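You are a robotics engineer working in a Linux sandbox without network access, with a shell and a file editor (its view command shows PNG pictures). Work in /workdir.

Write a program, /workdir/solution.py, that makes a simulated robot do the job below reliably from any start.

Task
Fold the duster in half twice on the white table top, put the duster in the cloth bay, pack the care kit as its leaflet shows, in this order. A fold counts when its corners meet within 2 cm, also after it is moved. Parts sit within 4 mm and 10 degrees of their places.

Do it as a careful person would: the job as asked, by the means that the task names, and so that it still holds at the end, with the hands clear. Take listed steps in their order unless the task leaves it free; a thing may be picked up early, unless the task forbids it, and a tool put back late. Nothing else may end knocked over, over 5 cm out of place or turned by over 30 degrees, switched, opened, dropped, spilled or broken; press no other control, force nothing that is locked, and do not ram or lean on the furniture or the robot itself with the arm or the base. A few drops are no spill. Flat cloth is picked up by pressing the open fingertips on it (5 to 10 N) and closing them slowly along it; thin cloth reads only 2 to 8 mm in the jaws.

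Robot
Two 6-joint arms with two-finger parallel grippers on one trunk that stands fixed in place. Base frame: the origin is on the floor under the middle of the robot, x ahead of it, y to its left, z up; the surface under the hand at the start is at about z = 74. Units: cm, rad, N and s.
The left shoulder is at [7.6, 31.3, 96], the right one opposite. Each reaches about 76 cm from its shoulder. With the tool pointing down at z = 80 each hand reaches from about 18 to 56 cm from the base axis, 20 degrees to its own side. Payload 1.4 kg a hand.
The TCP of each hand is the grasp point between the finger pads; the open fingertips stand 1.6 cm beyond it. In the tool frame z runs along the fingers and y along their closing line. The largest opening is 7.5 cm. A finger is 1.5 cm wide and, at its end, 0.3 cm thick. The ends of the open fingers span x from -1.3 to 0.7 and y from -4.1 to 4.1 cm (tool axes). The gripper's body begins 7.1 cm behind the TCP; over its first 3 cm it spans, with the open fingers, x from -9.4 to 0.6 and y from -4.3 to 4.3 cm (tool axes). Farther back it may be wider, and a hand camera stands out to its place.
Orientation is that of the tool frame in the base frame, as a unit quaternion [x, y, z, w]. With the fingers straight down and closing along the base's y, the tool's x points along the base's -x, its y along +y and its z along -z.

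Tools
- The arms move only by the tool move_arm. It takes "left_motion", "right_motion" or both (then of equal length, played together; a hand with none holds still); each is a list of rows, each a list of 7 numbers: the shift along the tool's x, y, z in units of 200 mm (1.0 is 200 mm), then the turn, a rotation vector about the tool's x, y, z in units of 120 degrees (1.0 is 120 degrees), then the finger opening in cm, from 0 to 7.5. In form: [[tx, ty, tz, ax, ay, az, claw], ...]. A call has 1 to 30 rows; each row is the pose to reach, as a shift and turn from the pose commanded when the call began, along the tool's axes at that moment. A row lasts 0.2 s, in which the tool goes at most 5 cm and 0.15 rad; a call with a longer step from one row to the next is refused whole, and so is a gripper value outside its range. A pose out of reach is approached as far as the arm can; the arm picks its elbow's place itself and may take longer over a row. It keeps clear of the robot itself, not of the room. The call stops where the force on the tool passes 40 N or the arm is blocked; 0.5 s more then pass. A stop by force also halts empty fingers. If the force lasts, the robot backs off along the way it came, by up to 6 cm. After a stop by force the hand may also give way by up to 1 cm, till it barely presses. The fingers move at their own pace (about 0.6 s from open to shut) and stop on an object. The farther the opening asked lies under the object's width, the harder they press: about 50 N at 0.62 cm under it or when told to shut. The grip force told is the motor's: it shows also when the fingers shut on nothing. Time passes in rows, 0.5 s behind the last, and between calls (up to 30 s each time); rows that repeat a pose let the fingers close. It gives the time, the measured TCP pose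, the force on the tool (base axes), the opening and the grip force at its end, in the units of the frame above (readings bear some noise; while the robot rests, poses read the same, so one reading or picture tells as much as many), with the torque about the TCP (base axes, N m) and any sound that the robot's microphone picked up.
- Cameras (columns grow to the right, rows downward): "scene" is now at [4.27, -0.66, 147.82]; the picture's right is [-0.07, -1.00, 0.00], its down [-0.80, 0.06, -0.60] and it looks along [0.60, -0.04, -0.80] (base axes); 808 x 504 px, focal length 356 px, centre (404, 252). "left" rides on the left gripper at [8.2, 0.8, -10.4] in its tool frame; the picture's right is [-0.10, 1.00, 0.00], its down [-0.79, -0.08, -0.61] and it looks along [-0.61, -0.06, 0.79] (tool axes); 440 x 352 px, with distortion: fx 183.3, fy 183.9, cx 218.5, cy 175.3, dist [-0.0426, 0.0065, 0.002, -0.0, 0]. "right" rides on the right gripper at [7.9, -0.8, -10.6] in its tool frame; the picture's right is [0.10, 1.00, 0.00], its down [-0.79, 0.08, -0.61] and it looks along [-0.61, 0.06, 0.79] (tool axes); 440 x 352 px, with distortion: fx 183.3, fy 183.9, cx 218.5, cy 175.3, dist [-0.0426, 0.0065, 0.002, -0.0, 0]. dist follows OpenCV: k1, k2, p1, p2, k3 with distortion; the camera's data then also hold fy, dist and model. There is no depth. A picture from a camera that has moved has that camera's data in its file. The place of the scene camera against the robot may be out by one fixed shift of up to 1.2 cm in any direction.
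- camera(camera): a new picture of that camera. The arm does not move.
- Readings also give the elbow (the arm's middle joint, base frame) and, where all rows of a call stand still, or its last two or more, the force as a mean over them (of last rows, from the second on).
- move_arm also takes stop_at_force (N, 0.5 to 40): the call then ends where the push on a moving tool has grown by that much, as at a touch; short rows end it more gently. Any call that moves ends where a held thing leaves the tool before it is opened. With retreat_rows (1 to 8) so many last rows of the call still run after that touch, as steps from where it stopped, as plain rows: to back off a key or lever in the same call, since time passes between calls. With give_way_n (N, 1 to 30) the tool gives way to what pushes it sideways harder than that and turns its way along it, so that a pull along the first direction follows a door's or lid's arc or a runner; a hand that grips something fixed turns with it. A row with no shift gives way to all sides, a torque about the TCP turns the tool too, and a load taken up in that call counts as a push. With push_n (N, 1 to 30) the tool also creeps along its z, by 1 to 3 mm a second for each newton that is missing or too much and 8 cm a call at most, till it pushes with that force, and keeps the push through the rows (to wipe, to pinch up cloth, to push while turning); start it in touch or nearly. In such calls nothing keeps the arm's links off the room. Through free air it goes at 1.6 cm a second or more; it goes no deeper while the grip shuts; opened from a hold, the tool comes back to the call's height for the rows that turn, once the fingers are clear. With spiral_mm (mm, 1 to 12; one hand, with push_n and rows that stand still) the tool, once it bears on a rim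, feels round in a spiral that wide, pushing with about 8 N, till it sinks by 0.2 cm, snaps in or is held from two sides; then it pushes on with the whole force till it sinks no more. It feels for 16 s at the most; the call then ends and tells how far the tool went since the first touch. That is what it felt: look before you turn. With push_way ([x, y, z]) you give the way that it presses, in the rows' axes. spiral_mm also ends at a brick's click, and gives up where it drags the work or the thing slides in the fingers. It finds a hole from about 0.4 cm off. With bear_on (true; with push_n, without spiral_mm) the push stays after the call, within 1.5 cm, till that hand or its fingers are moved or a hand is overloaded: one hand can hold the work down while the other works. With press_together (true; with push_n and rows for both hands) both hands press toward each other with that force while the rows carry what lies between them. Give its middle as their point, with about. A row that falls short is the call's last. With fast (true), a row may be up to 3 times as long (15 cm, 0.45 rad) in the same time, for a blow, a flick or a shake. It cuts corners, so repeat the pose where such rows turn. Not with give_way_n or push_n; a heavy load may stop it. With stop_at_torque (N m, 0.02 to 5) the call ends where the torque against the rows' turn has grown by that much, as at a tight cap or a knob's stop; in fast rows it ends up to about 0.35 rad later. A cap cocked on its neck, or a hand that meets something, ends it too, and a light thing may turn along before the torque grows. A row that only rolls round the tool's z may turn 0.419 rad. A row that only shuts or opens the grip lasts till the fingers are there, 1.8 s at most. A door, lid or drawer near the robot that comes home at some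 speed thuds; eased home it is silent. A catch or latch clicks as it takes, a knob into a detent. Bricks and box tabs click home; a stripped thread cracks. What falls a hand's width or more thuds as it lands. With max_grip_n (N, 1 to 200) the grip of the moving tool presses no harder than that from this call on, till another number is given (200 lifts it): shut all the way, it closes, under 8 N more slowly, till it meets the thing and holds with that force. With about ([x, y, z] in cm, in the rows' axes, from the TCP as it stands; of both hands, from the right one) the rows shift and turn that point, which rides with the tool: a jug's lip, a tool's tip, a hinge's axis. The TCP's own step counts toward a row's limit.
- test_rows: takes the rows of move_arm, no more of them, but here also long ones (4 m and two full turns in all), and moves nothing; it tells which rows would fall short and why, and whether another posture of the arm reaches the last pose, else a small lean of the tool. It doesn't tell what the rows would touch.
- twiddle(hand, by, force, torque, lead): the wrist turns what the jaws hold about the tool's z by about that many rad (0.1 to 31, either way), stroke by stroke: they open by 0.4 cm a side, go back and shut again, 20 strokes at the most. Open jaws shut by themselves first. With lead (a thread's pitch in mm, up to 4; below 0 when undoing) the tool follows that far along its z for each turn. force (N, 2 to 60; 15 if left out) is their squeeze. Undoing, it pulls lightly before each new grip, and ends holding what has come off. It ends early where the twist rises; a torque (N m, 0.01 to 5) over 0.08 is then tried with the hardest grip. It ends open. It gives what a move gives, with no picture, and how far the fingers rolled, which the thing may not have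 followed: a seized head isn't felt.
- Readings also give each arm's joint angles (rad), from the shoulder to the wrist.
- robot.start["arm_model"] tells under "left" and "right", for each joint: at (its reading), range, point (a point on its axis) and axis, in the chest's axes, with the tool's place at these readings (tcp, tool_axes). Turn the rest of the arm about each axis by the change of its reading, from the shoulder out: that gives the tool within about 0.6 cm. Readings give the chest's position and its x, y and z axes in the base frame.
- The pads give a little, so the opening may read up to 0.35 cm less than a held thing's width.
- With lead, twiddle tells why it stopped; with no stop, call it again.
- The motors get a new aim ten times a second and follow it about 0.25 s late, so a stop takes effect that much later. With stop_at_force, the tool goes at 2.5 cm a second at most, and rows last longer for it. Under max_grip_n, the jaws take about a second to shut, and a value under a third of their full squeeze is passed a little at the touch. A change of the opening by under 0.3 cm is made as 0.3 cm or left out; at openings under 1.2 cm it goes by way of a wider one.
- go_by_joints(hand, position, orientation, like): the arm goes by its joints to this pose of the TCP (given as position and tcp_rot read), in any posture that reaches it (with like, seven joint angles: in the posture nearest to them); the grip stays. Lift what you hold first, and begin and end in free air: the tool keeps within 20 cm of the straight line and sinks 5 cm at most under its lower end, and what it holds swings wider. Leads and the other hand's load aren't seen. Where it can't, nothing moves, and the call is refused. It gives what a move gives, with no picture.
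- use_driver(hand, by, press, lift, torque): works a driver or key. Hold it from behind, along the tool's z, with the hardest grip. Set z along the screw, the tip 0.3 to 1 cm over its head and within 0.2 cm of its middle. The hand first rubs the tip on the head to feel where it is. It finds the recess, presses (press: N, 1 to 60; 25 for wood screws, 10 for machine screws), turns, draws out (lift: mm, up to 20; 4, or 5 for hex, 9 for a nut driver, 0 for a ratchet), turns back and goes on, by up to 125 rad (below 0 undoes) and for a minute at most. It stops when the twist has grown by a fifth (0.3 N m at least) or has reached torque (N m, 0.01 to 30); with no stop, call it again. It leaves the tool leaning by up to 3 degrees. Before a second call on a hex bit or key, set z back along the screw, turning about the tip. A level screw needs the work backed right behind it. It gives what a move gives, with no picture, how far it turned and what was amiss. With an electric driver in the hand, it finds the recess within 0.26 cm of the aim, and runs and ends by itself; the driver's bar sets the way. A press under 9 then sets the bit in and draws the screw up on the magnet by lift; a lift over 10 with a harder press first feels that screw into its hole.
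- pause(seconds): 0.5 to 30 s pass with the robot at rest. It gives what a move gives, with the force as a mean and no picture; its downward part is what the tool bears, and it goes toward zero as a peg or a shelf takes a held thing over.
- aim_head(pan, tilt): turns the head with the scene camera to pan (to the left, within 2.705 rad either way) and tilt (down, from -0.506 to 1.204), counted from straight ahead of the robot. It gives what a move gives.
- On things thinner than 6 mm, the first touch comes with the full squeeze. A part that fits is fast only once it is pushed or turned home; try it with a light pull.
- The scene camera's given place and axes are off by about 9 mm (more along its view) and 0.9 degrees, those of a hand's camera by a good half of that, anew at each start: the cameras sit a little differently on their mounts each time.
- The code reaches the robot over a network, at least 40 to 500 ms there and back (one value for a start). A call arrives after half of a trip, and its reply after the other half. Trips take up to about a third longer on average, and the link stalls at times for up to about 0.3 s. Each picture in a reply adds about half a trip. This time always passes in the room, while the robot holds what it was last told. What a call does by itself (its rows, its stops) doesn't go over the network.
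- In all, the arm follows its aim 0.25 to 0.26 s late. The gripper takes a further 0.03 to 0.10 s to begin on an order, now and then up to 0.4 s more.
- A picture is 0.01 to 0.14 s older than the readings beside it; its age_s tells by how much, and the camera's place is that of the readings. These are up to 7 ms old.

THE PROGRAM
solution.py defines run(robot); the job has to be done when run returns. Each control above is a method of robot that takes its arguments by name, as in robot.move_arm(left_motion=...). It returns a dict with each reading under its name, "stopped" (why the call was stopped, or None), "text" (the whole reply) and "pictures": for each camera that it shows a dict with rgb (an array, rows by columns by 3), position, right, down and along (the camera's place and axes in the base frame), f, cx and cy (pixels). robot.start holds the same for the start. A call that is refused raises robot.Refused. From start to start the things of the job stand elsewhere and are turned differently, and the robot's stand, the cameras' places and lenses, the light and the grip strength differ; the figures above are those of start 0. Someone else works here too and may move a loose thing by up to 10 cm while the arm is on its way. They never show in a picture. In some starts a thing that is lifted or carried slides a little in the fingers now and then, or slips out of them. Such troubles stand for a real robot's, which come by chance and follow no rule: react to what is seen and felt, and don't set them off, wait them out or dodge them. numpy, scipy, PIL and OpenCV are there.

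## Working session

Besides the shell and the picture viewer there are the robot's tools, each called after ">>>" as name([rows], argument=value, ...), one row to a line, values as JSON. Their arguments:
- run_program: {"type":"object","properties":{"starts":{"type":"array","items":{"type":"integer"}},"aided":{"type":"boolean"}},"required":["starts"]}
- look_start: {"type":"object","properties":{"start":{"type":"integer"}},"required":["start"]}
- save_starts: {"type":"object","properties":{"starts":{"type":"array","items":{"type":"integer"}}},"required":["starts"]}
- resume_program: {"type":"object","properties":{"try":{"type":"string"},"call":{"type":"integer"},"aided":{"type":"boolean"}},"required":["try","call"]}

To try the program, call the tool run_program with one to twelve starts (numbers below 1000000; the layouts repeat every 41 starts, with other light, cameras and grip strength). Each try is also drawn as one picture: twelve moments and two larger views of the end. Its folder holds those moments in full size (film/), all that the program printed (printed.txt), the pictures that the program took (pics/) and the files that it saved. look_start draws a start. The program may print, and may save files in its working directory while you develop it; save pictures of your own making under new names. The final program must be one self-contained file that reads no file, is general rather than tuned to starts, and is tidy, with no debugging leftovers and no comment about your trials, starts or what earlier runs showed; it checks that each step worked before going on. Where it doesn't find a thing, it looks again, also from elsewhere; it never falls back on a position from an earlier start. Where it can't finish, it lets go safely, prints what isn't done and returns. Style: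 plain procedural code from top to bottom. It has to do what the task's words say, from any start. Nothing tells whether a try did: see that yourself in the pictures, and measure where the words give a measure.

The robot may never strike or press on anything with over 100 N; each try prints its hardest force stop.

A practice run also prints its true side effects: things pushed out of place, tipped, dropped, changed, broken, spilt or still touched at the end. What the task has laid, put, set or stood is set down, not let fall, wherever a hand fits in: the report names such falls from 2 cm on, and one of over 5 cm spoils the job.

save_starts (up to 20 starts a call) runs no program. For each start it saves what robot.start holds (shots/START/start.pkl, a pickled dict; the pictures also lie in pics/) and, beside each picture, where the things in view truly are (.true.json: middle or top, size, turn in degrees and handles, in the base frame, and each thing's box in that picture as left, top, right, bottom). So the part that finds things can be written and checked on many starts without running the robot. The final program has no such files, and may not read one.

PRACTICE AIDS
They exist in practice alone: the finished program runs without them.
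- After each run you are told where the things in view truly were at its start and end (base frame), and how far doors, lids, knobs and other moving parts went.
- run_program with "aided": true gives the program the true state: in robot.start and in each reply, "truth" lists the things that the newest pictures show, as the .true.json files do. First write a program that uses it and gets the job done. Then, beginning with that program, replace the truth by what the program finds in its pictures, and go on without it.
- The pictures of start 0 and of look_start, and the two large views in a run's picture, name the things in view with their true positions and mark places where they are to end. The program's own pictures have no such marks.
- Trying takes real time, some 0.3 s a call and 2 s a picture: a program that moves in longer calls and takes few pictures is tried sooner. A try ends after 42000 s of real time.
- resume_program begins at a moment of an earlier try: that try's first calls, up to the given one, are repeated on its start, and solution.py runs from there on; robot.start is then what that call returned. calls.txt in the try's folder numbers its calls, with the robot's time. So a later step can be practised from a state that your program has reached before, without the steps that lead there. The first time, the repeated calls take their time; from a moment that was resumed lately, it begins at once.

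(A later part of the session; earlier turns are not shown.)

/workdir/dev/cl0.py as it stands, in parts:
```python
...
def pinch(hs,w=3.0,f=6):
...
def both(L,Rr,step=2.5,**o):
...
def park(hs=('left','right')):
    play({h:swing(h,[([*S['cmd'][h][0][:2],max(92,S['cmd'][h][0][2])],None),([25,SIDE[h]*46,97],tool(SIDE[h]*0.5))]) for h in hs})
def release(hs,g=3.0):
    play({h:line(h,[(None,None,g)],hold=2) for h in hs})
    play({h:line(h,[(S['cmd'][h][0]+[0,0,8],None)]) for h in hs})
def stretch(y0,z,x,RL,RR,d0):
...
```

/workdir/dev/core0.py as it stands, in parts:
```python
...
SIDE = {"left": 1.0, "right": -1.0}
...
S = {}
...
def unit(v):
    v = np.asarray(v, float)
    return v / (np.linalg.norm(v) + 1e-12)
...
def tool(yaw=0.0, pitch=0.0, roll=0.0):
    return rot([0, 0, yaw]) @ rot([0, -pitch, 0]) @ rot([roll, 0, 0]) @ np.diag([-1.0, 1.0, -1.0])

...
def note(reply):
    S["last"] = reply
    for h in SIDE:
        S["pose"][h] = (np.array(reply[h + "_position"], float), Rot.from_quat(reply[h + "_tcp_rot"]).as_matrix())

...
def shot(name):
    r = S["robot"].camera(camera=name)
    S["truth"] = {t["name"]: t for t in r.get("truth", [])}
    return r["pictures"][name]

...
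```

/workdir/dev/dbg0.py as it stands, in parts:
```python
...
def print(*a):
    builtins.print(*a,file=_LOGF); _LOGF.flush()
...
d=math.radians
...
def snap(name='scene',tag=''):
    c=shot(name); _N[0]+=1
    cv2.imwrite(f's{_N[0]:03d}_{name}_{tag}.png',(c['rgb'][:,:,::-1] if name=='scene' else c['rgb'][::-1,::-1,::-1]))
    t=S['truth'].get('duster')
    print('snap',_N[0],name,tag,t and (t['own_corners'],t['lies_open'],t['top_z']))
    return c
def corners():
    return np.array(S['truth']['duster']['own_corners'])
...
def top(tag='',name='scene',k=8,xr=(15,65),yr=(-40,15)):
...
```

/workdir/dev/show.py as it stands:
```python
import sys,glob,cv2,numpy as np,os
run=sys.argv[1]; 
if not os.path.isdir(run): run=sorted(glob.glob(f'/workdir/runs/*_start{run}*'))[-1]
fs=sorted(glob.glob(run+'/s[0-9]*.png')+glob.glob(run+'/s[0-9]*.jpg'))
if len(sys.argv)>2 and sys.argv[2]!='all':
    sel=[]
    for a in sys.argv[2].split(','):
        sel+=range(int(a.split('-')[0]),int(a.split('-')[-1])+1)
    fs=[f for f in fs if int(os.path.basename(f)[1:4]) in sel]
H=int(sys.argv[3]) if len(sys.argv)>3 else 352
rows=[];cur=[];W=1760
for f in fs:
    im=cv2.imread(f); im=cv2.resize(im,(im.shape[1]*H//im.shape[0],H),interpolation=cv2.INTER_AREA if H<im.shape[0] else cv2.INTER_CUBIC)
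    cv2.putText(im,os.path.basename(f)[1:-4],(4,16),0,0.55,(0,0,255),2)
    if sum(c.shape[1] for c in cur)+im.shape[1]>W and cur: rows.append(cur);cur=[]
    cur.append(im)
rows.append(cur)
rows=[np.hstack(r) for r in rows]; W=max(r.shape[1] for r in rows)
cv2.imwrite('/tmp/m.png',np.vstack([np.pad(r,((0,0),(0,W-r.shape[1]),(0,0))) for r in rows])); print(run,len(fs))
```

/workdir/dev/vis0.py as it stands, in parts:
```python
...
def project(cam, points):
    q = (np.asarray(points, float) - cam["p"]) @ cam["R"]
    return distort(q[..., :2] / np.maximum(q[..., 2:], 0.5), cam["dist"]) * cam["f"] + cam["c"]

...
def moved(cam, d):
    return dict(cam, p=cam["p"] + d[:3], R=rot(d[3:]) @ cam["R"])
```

```bash
cd /workdir; python3 dev/show.py 5; cat $(ls -d runs/*_start5 | tail -1)/log.txt | cut -c1-150
```

```text
/workdir/runs/008_start5 7
touch left t 10.0 p [42.43, -1.63, 76.04] F [3.9, -1.8, -0.3] gap 3.01 0.1 stopped in row 6 (left hand): the force on the tool changed by as much as w
pinch left t 13.9 p [43.13, -1.88, 76.53] F [1.7, -1.9, 6.4] gap 0.21 54.2 None
up left t 15.1 p [42.14, -1.1, 77.29] F [4.1, -4.1, -0.3] gap 0.17 53.9 None
snap 1 scene  ([[33.4, -23.1, 86.0], [39.0, -29.1, 77.0], [42.0, -26.1, 89.9], [36.1, -23.2, 111.2]], 0.17, 112.8)
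top 2 tent ([[30.8, -21.4, 74.1], [40.1, -28.5, 74.0], [41.9, -19.6, 74.1], [35.4, -9.7, 86.3]], 0.23, 87.3)
top 3 kite ([[31.8, -18.1, 74.0], [40.2, -27.2, 74.0], [41.9, -19.5, 74.1], [35.5, -0.8, 79.0]], 0.28, 80.6)
touch right t 30.1 p [38.05, -23.69, 75.9] F [0.0, -0.3, 0.8] gap 2.95 0.0 stopped in row 6 (right hand): the force on the tool changed by as much as 
pinch right t 34.4 p [38.23, -23.88, 75.69] F [0.0, 0.3, 6.4] gap 0.15 54.3 None
up right t 35.6 p [37.55, -23.89, 78.46] F [0.5, 0.1, -0.7] gap 0.15 54.0 None
snap 4 right  ([[31.9, -17.7, 74.1], [41.0, -26.6, 74.1], [42.3, -19.3, 74.1], [35.5, -0.7, 78.8]], 0.3, 80.3)
stretch 26 25.33 [0.1, -1.4, -1.5] [0.8, 0.4, 0.3] 0.17 0.15
stretch 28 27.27 [0.9, -1.8, 0.3] [0.0, 0.6, -1.3] 0.17 0.15
stretch 30 28.66 [1.7, -1.8, 0.3] [-1.4, 1.2, -0.5] 0.17 0.15
stretch 32 29.7 [0.5, -2.0, 1.0] [-0.8, 2.9, 0.2] 0.17 0.15
snap 5 scene  ([[42.9, -18.6, 79.7], [47.4, -28.4, 87.8], [50.8, -17.2, 82.4], [44.5, -0.1, 97.0]], 0.25, 99.3)
top 6 laid ([[43.9, -16.4, 74.1], [38.0, -28.6, 74.1], [49.2, -15.0, 74.1], [30.1, -0.6, 77.4]], 0.41, 79.5)
top 7 free ([[44.4, -16.1, 74.0], [37.9, -28.1, 74.1], [49.7, -14.8, 74.1], [27.7, -1.9, 74.1]], 0.44, 79.3)
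```

View /tmp/m.png

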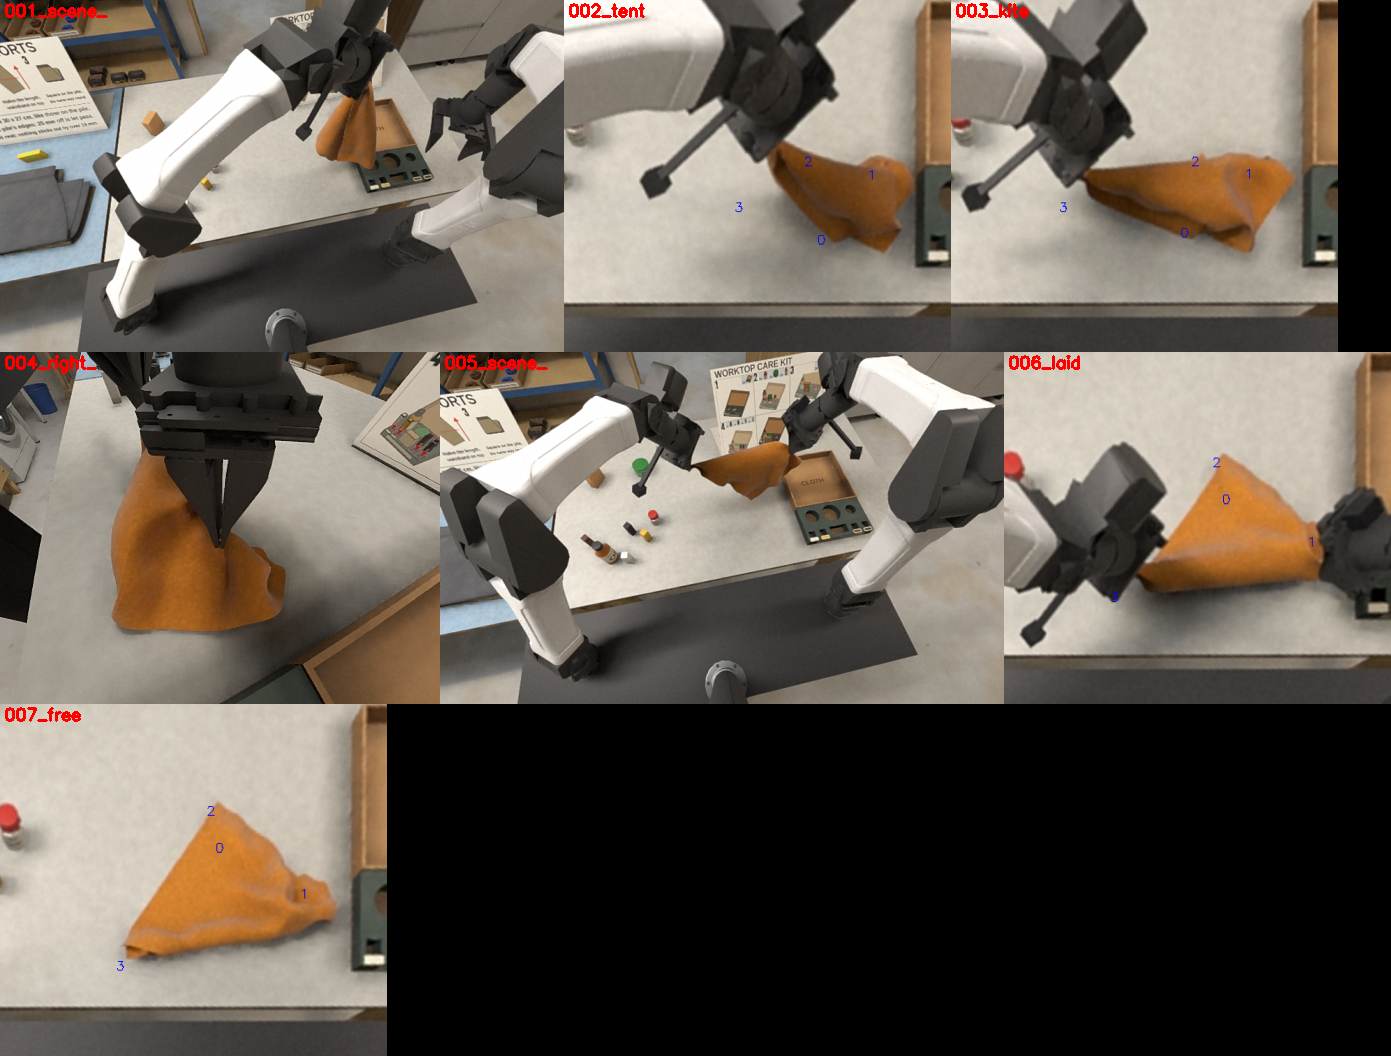

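```bash
cd /workdir/dev; cat >> dbg0.py <<'E'
def resume(robot):
    S.update(robot=robot, pose={})
    r=robot.pause(seconds=0.5); note(r); S['cmd']=dict(S['pose'])
    S['grip']={h:(0 if r[h+'_gripper_force']>5 else round(r[h+'_finger_gap'],1)) for h in SIDE}
    shot('scene')
E
cat > e2.py <<'E'
def run(robot):
    resume(robot)
    C=corners(); mid=np.array(S['truth']['duster']['centre'][:2])
    a=C[3][:2]+unit(mid-C[3][:2])*1.0; b=C[2][:2]+unit(mid-C[2][:2])*1.2
    pinch({'left':(a,tool(d(-50)))},3); snap('left')
    pinch({'right':(b,tool(d(20),d(10)))},3); snap('right')
    RL,RR=tool(d(-30),d(35)),tool(d(30),d(35))
    y0=-12
    both([([32,0,90],None)],[([46,-18,90],None)])
    m=stretch(y0,102,46,RL,RR,21); snap()
    R2L,R2R=tool(d(-30),d(15)),tool(d(30),d(15))
    pts=((50,101),(46,94),(38,85),(28,78.5),(25,77.5))
    both([([x,y0+m/2,z],R) for (x,z),R in zip(pts,(RL,RL,RL,R2L,R2L))],[([x,y0-m/2,z],R) for (x,z),R in zip(pts,(RR,RR,RR,R2R,R2R))]); top('laid');snap('left');snap('right')
    release(SIDE); park(); top('free')
E
cat core0.py vis0.py dbg0.py cl0.py e2.py > ../solution.py; tail -3 ../runs/008_start5/calls.txt
```

```text
27 49.2 s move_arm
28 53.5 s move_arm
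29 53.8 s camera
```

>>> resume_program(try="008_start5", call=29, aided=true)

```text
start 5: the program ran to its end; ended at 103 s after 25 calls; force stops 0; side effects: none; picture: runs/009_start5/film.png
truly, at the start (base frame, cm): duster middle [45.0, -14.4, 76.0], its own corners [[39.8, -17.1, 74.1], [48.6, -24.8, 74.1], [41.0, -18.5, 78.3], [42.2, -1.1, 74.1]], 21% lying open; white table top top [56.0, -12.0, 74.0], turned -90.0 degrees; cloth bay top [49.5, -44.5, 74.4], turned -90.0 degrees; worktop oil bottle middle [34.1, 28.6, 79.6], turned 174.0 degrees; green beeswax tin middle [67.2, 16.9, 76.3], turned 47.0 degrees; touch up pot middle [44.4, 13.7, 76.9], turned -108.0 degrees; cork block middle [65.6, 33.7, 77.7], turned 153.0 degrees; brown filler stick middle [40.1, 34.7, 77.0], turned 42.0 degrees; white filler stick middle [31.9, 22.8, 77.0], turned -10.0 degrees; black filler stick middle [41.8, 21.8, 77.0], turned 137.0 degrees; yellow filler stick middle [38.3, 16.8, 77.0], turned 135.0 degrees; folded shorts middle [41.0, 68.8, 76.4], turned -89.0 degrees; folded shorts middle [40.4, 67.9, 74.8], turned -91.0 degrees; care kit caddy middle [43.1, -44.5, 75.7], turned -90.0 degrees
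truly, at the end (base frame, cm): duster middle [34.7, -12.4, 74.4], its own corners [[48.1, -7.7, 74.2], [46.4, -24.8, 75.2], [26.9, -24.4, 76.4], [27.9, -3.3, 74.2]], 62% lying open; white table top top [56.0, -12.0, 74.0], turned -90.0 degrees; cloth bay top [49.5, -44.5, 74.4], turned -90.0 degrees; worktop oil bottle middle [34.1, 28.6, 79.6], turned 174.0 degrees; green beeswax tin middle [67.2, 16.9, 76.3], turned 47.0 degrees; touch up pot middle [44.4, 13.7, 76.9], turned -108.0 degrees; cork block middle [65.6, 33.7, 77.7], turned 153.0 degrees; brown filler stick middle [40.1, 34.7, 77.0], turned 42.0 degrees; white filler stick middle [31.9, 22.8, 77.0], turned -10.0 degrees; black filler stick middle [41.8, 21.8, 77.0], turned 137.0 degrees; yellow filler stick middle [38.3, 16.8, 77.0], turned 135.0 degrees; care kit caddy middle [43.1, -44.5, 75.7], turned -90.0 degrees; folded shorts middle [41.0, 68.8, 76.4], turned -89.0 degrees; folded shorts middle [40.4, 67.9, 74.8], turned -91.0 degrees
```

```bash
cd /workdir; python3 dev/show.py 5; cat $(ls -d runs/*_start5* | tail -1)/log.txt | cut -c1-150
```

```text
/workdir/runs/009_start5 7
touch left t 62.2 p [28.11, -3.08, 76.0] F [0.0, -1.1, 0.6] gap 2.97 0.1 stopped in row 7 (left hand): the force on the tool changed by as much as was
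pinch left t 67.1 p [28.3, -3.0, 75.89] F [-1.3, 0.8, 6.0] gap 0.14 51.1 None
up left t 68.3 p [27.87, -2.6, 78.03] F [0.1, 0.6, -1.0] gap 0.14 51.1 None
snap 1 left  ([[46.0, -16.9, 74.1], [37.9, -28.1, 74.1], [49.8, -14.6, 74.1], [27.1, -2.3, 74.3]], 0.44, 79.1)
touch right t 74.1 p [48.67, -15.15, 75.91] F [0.1, -0.5, 0.8] gap 2.95 0.1 stopped in row 6 (right hand): the force on the tool changed by as much as
pinch right t 82.7 p [48.99, -14.77, 75.78] F [-3.0, -2.5, 7.1] gap 0.21 9.6 None
up right t 83.9 p [48.4, -15.16, 77.68] F [-0.1, -0.2, -1.7] gap 0.22 9.8 None
snap 2 right  ([[46.2, -17.2, 74.1], [37.9, -28.1, 74.1], [49.6, -14.8, 76.5], [27.2, -2.5, 74.3]], 0.42, 78.9)
stretch 23 22.4 [2.1, -3.0, 1.7] [3.3, 1.3, 0.0] 0.14 0.22
stretch 25 23.32 [1.5, -2.7, 0.5] [1.9, 2.7, 0.2] 0.14 0.22
snap 3 scene  ([[50.6, -9.0, 78.7], [43.3, -23.3, 76.7], [47.4, -22.8, 102.1], [47.3, -3.3, 98.8]], 0.15, 102.7)
   SHORT ["left hand out of reach, approached as far as the arm can: row 18 (row 18: the arm would meet the robot's body; short by 1.2 cm and 0.0 rad)
   SHORT ["left hand out of reach, approached as far as the arm can: row 18 (row 18: the arm would meet the robot's body; short by 1.2 cm and 0.0 rad)
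top 4 laid ([[48.0, -7.8, 74.2], [46.5, -24.8, 75.2], [27.8, -22.8, 77.3], [27.6, -3.5, 74.3]], 0.62, 77.9)
snap 5 left  ([[48.0, -7.8, 74.2], [46.5, -24.8, 75.2], [27.8, -22.8, 77.3], [27.6, -3.5, 74.3]], 0.62, 77.9)
snap 6 right  ([[48.0, -7.8, 74.2], [46.5, -24.8, 75.2], [27.8, -22.8, 77.3], [27.6, -3.5, 74.3]], 0.62, 77.9)
top 7 free ([[48.1, -7.7, 74.2], [46.4, -24.8, 75.2], [26.9, -24.4, 76.4], [27.9, -3.3, 74.2]], 0.62, 77.5)
```

View /tmp/m.png

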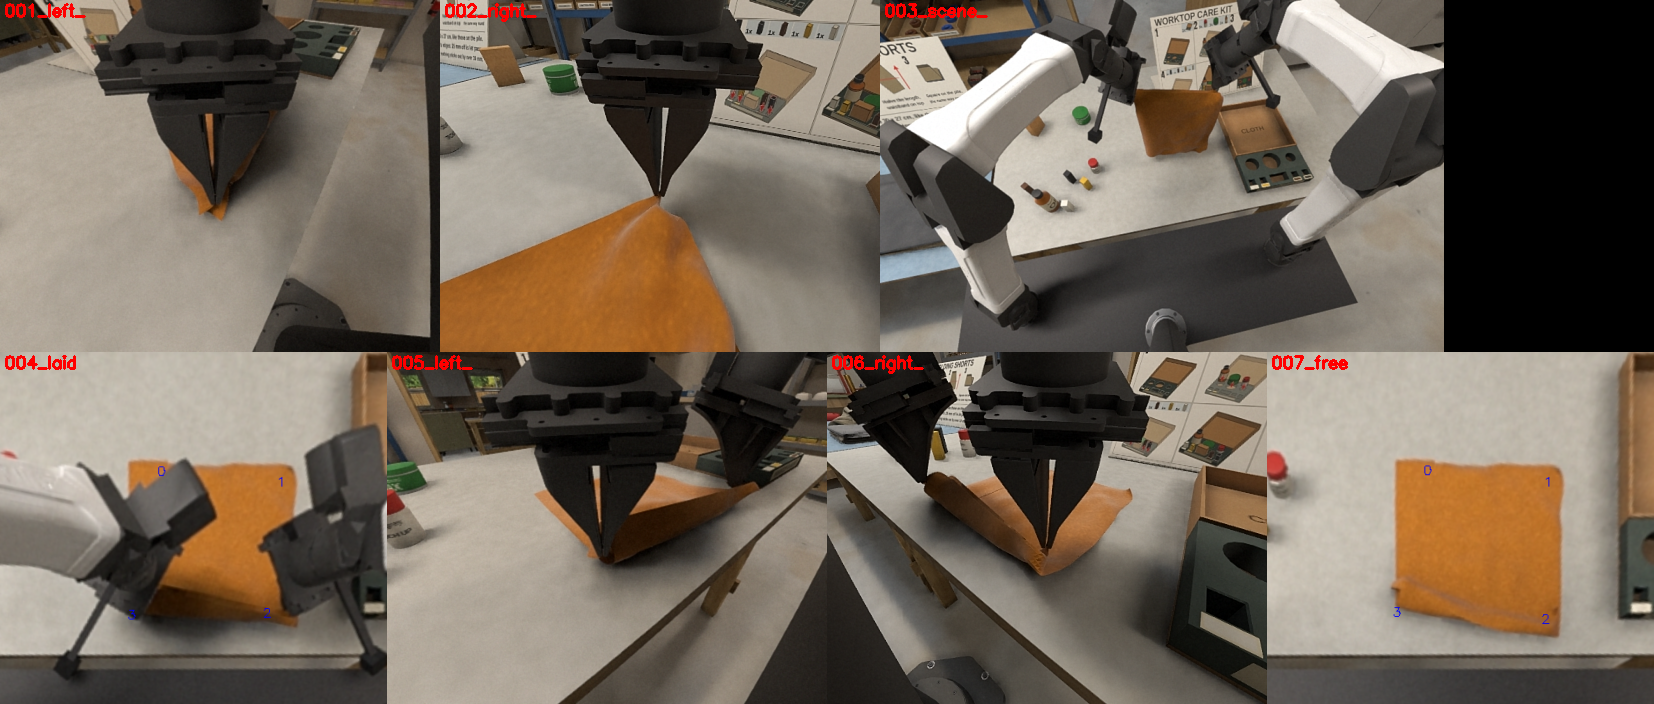

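```bash
cd /workdir/dev; cat > t9.py <<'E'
from t3 import *
V=pickle.load(open('/tmp/V2.pkl','rb'))
W={v['i']:v for v in V if v['s']==0}
ims=[]
for i in (4,6,7,10):
    cam=moved(W[i]['cam'],W[i]['x']); print(i,cam['p'])
    im=cv2.resize((np.sqrt(cam['rgb'][:,:,::-1]/255)*255).astype(np.uint8),None,fx=2,fy=2)
    for z,col in((80,(0,0,255)),(83,(0,255,0)),(86,(255,0,0))):
        P=np.array([[16,y,z] for y in np.arange(-45,45,1.)]+[[x,-45,z] for x in np.arange(-8,16,1.)])
        q=(P-cam['p'])@cam['R']; P=P[(q[:,2]>1)&(np.hypot(q[:,0],q[:,1])<1.7*q[:,2])]
        for u in project(cam,P): cv2.circle(im,tuple((u*2+.5).astype(int).tolist()),1,col,-1)
    ims.append(im[::-1,::-1])
cv2.imwrite('/tmp/m.png',np.vstack([np.hstack(ims[:2]),np.hstack(ims[2:])]))
E
python3 t9.py
```

```text
4 [ 29.63 -40.26  96.55]
6 [ 33.9  -44.87  96.1 ]
7 [ 32.54 -24.15  97.3 ]
10 [ 32.1  -35.4  102.94]
```

View /tmp/m.png

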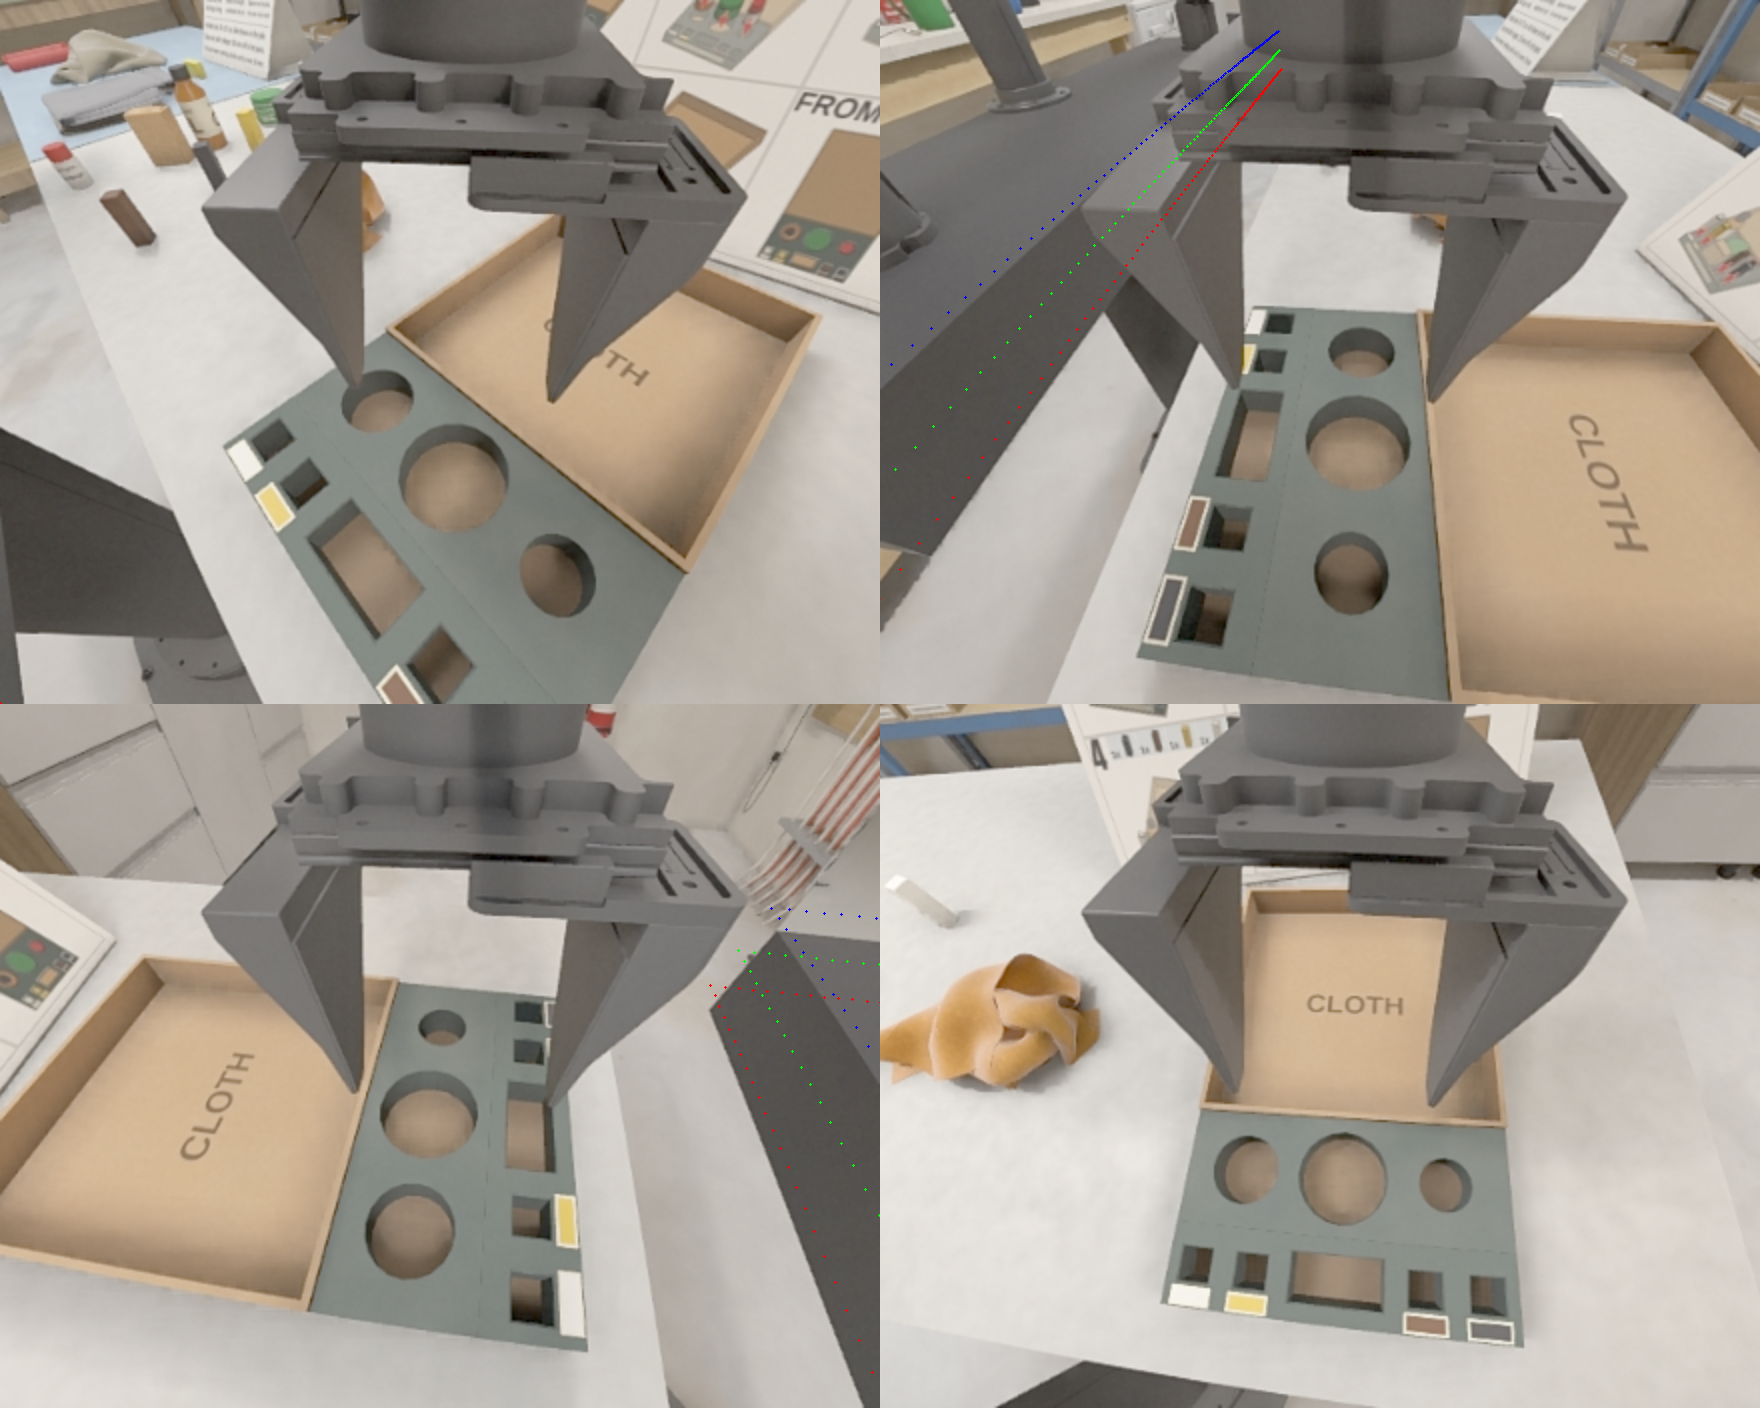

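```bash
cd /workdir; ls; ls dev runs; cat dev/core0.py dev/vis0.py dev/dbg0.py
```

```text
dev
mont.py
pics
runs
shots
solution.py
start0
summ.py
summ2.py
t1.py
dev:
cl0.py
core0.py
dbg0.py
e1.py
e2.py
show.py
t2.py
t3.py
t4.py
t5.py
t6.py
t7.py
t8.py
t9.py
t_ik.py
vis0.py

runs:
002_start1
004_start0
005_start0
005_start1
005_start5
006_start5
007_start5
008_start5
009_start5
import math
import numpy as np
import cv2
from scipy.spatial.transform import Rotation as Rot

TABLE_Z = 74.0
OPEN = 7.5
UP = np.array([0.0, 0.0, 1.0])
SIDE = {"left": 1.0, "right": -1.0}
BASE = {"left": np.array([6.0, 30.0, 96.0]), "right": np.array([6.0, -30.0, 96.0])}
WRIST_IN_TOOL = np.array([-4.4, 0.0, -16.64])
UPPER, FORE, WRIST_LINK, SHOULDER_OUT, FORE_BEND = 26.4, 25.22, 7.39, 2.0, 0.2404
LOW = np.array([-2.58, -1.53, 0.035, -1.535, -1.535, -2.059])
HIGH = np.array([2.58, 2.05, 3.054, 1.535, 1.535, 2.059])
S = {}

def rot(v):
    return Rot.from_rotvec(v).as_matrix()
def rotvec(m):
    return Rot.from_matrix(m).as_rotvec()
def unit(v):
    v = np.asarray(v, float)
    return v / (np.linalg.norm(v) + 1e-12)
def wrap(a, period=2 * math.pi):
    return (a + period / 2) % period - period / 2
def tool(yaw=0.0, pitch=0.0, roll=0.0):
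    return rot([0, 0, yaw]) @ rot([0, -pitch, 0]) @ rot([roll, 0, 0]) @ np.diag([-1.0, 1.0, -1.0])

def joints_for(hand, p, R):
    w = np.asarray(p, float) + R @ WRIST_IN_TOOL - BASE[hand]
    psi = math.atan2(w[1], w[0])
    out = np.array([math.cos(psi), math.sin(psi), 0.0])
    normal = np.array([-out[1], out[0], 0.0])
    z = R[:, 2]
    q5 = math.asin(np.clip(z @ normal, -1, 1))
    link = unit(z - (z @ normal) * normal)
    aim = math.atan2(link @ out, link[2]) % (2 * math.pi)
    r = w @ out - WRIST_LINK * (link @ out) - SHOULDER_OUT
    h = w[2] - WRIST_LINK * link[2]
    d = math.hypot(r, h)
    if d >= UPPER + FORE - 0.05 or d < 5:
        return None
    bend = math.acos((d * d - UPPER ** 2 - FORE ** 2) / (2 * UPPER * FORE))
    q2 = math.atan2(r, h) - math.atan2(FORE * math.sin(bend), UPPER + FORE * math.cos(bend))
    q3 = bend + FORE_BEND
    x0 = np.cross(normal, link)
    q6 = math.atan2(np.cross(x0, R[:, 0]) @ z, x0 @ R[:, 0])
    return np.array([psi, q2, q3, wrap(aim - q2 - q3), q5, q6])

def margin(hand, p, R):
    q = joints_for(hand, p, R)
    if q is None:
        return -1.0
    return float(min((q - LOW).min(), (HIGH - q).min(), q[2] - FORE_BEND - 0.25))

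def note(reply):
    S["last"] = reply
    for h in SIDE:
        S["pose"][h] = (np.array(reply[h + "_position"], float), Rot.from_quat(reply[h + "_tcp_rot"]).as_matrix())

def begin(robot):
    S.update(robot=robot, pose={}, grip={h: OPEN for h in SIDE})
    note(robot.start)
    S["cmd"] = dict(S["pose"])

def play(paths, **options):
    """paths: hand -> list of (p, R, grip)"""
    n = max(len(v) for v in paths.values())
    paths = {h: v + [v[-1]] * (n - len(v)) for h, v in paths.items()}
    for i in range(0, n, 30):
        args = {}
        for h, path in paths.items():
            p0, R0 = S["cmd"][h]
            args[h + "_motion"] = [[float(x) for x in (*(R0.T @ (p - p0) / 20), *(rotvec(R0.T @ R) / math.radians(120)), g)] for p, R, g in path[i:i + 30]]
        reply = S["robot"].move_arm(**args, **options)
        note(reply)
        for h, path in paths.items():
            p, R, g = path[i:i + 30][-1]
            S["grip"][h] = g
            lost = reply["stopped"] or (h + " hand out of reach") in reply["text"] or "push_n" in options
            S["cmd"][h] = S["pose"][h] if lost else (np.array(p, float), R)
            if (h + " hand out of reach") in reply["text"]: print('   SHORT', [l for l in reply["text"].split('\n') if 'out of reach' in l])
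        if reply["stopped"]:
            break
    return reply

def line(hand, targets, step=3.5, turn=0.12, hold=0):
    p0, R0 = S["cmd"][hand]
    g0 = S["grip"][hand]
    path = []
    for t in targets:
        p = p0 if t[0] is None else np.asarray(t[0], float)
        R = R0 if len(t) < 2 or t[1] is None else t[1]
        g = g0 if len(t) < 3 else t[2]
        w = rotvec(R0.T @ R)
        n = max(1, math.ceil(max(np.linalg.norm(p - p0) / step, np.linalg.norm(w) / turn)))
        path += [(p0 + (p - p0) * k / n, R0 @ rot(w * k / n), g) for k in range(1, n + 1)]
        p0, R0, g0 = p, R, g
    return path + [path[-1]] * hold

def go(hand, p, R=None, g=None, step=3.5, hold=0, **options):
    t = (p, R) if g is None else (p, R, g)
    return play({hand: line(hand, [t], step=step, hold=hold)}, **options)

def shot(name):
    r = S["robot"].camera(camera=name)
    S["truth"] = {t["name"]: t for t in r.get("truth", [])}
    return r["pictures"][name]

def sync(hand):
    S["cmd"][hand] = S["pose"][hand]

def wrist_pose(hand, p, aim, q5, q6):
    local = rot([0, aim - math.pi, 0]) @ rot([q5, 0, 0]) @ np.diag([-1.0, 1.0, -1.0]) @ rot([0, 0, q6])
    d = np.asarray(p, float) - BASE[hand]
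    across = -(local @ WRIST_IN_TOOL)[1]
    psi = math.atan2(d[1], d[0]) - math.asin(np.clip(across / max(math.hypot(d[0], d[1]), 1e-6), -1, 1))
    return rot([0, 0, psi]) @ local

def wrist_angles(hand, p, R):
    w = np.asarray(p, float) + R @ WRIST_IN_TOOL - BASE[hand]
    local = rot([0, 0, -math.atan2(w[1], w[0])]) @ R
    z = local[:, 2]
    link = unit([z[0], 0, z[2]])
    x0 = np.cross([0, 1, 0], link)
    return np.array([math.atan2(link[0], link[2]) % (2 * math.pi), math.asin(np.clip(z[1], -1, 1)),
                     math.atan2(np.cross(x0, local[:, 0]) @ z, x0 @ local[:, 0])])

def swing(hand, targets, step=4.0):
    p0, R0 = S["cmd"][hand]
    g = S["grip"][hand]
    a0 = wrist_angles(hand, p0, R0)
    way = []
    for t in targets:
        p = np.asarray(t[0], float)
        a = a0 if t[1] is None else wrist_angles(hand, p, t[1])
        g = t[2] if len(t) > 2 else g
        n = max(1, math.ceil(max(np.linalg.norm(p - p0) / step, np.abs(a - a0).max() / 0.12)))
        for k in range(1, n + 1):
            pk, ak = p0 + (p - p0) * k / n, a0 + (a - a0) * k / n
            for lean in np.arange(0, 1.5, 0.02):
                Rk = wrist_pose(hand, pk, ak[0] - lean, ak[1], ak[2])
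                if margin(hand, pk, Rk) > 0.03:
                    break
            else:
                Rk = wrist_pose(hand, pk, *ak)
            way.append((pk, Rk, g))
        p0, a0 = p, a
    return line(hand, way, step=4.8, turn=0.145)

def fly(hand, p, R=None, g=None, **options):
    return play({hand: swing(hand, [(p, R) if g is None else (p, R, g)])}, **options)
def camera_of(picture):
    return {"p": np.array(picture["position"], float),
            "R": Rot.from_matrix(np.array([picture["right"], picture["down"], picture["along"]], float).T).as_matrix(),
            "f": np.array([picture["f"], picture.get("fy", picture["f"])], float),
            "c": np.array([picture["cx"], picture["cy"]], float),
            "dist": np.array(picture.get("dist", np.zeros(5)), float), "rgb": picture["rgb"]}

def distort(xy, k):
    x, y = xy[..., 0], xy[..., 1]
    r2 = np.minimum(x * x + y * y, 3.5)
    radial = 1 + r2 * (k[0] + r2 * (k[1] + r2 * k[4]))
    return np.stack([x * radial + 2 * k[2] * x * y + k[3] * (r2 + 2 * x * x),
                     y * radial + k[2] * (r2 + 2 * y * y) + 2 * k[3] * x * y], -1)

def project(cam, points):
    q = (np.asarray(points, float) - cam["p"]) @ cam["R"]
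    return distort(q[..., :2] / np.maximum(q[..., 2:], 0.5), cam["dist"]) * cam["f"] + cam["c"]

def rays(cam, pixels):
    seen = (np.asarray(pixels, float) - cam["c"]) / cam["f"]
    xy = seen.copy()
    for _ in range(8):
        xy += seen - distort(xy, cam["dist"])
    return np.concatenate([xy, np.ones_like(xy[..., :1])], -1) @ cam["R"].T

def on_plane(cam, pixels, z):
    d = rays(cam, pixels)
    return cam["p"] + d * ((z - cam["p"][2]) / np.minimum(d[..., 2], -1e-3))[..., None]

def sample(image, pixels):
    pixels = np.asarray(pixels, np.float32)
    flat = pixels.reshape(-1, pixels.shape[-2] if pixels.ndim > 2 else 1, 2)
    out = cv2.remap(image, flat, None, cv2.INTER_LINEAR, borderMode=cv2.BORDER_REPLICATE)
    return out.reshape(pixels.shape[:-1] + image.shape[2:])

def moved(cam, d):
    return dict(cam, p=cam["p"] + d[:3], R=rot(d[3:]) @ cam["R"])
import pickle, builtins
_LOGF=open('log.txt','w')
def print(*a):
    builtins.print(*a,file=_LOGF); _LOGF.flush()
np.set_printoptions(suppress=True,precision=2,linewidth=200)
d=math.radians
_N=[0]
def snap(name='scene',tag=''):
    c=shot(name); _N[0]+=1
    cv2.imwrite(f's{_N[0]:03d}_{name}_{tag}.png',(c['rgb'][:,:,::-1] if name=='scene' else c['rgb'][::-1,::-1,::-1]))
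    t=S['truth'].get('duster')
    print('snap',_N[0],name,tag,t and (t['own_corners'],t['lies_open'],t['top_z']))
    return c
def corners():
    return np.array(S['truth']['duster']['own_corners'])
def st(h,tag=''):
    l=S['last']; print(tag,h,'t',l['time'],'p',l[h+'_position'],'F',l[h+'_ft_force'],'gap',l[h+'_finger_gap'],l[h+'_gripper_force'],l['stopped'])
def top(tag='',name='scene',k=8,xr=(15,65),yr=(-40,15)):
    cam=camera_of(shot(name)); _N[0]+=1
    X,Y=np.meshgrid(xr[1]-np.arange((xr[1]-xr[0])*k)/k,yr[1]-np.arange((yr[1]-yr[0])*k)/k,indexing='ij')
    im=sample(cam['rgb'],project(cam,np.stack([X,Y,0*X+74.2],-1)))[:,:,::-1].copy()
    t=S['truth'].get('duster')
    if t:
        for i,c in enumerate(t['own_corners']): cv2.putText(im,str(i),(int((yr[1]-c[1])*k)-4,int((xr[1]-c[0])*k)+4),0,0.5,(255,0,0),1)
    cv2.imwrite(f's{_N[0]:03d}_{tag}.png',im)
    print('top',_N[0],tag,t and (t['own_corners'],t['lies_open'],t['top_z']))
    return cam
def resume(robot):
    S.update(robot=robot, pose={})
    r=robot.pause(seconds=0.5); note(r); S['cmd']=dict(S['pose'])
    S['grip']={h:(0 if r[h+'_gripper_force']>5 else round(r[h+'_finger_gap'],1)) for h in SIDE}
    shot('scene')
```

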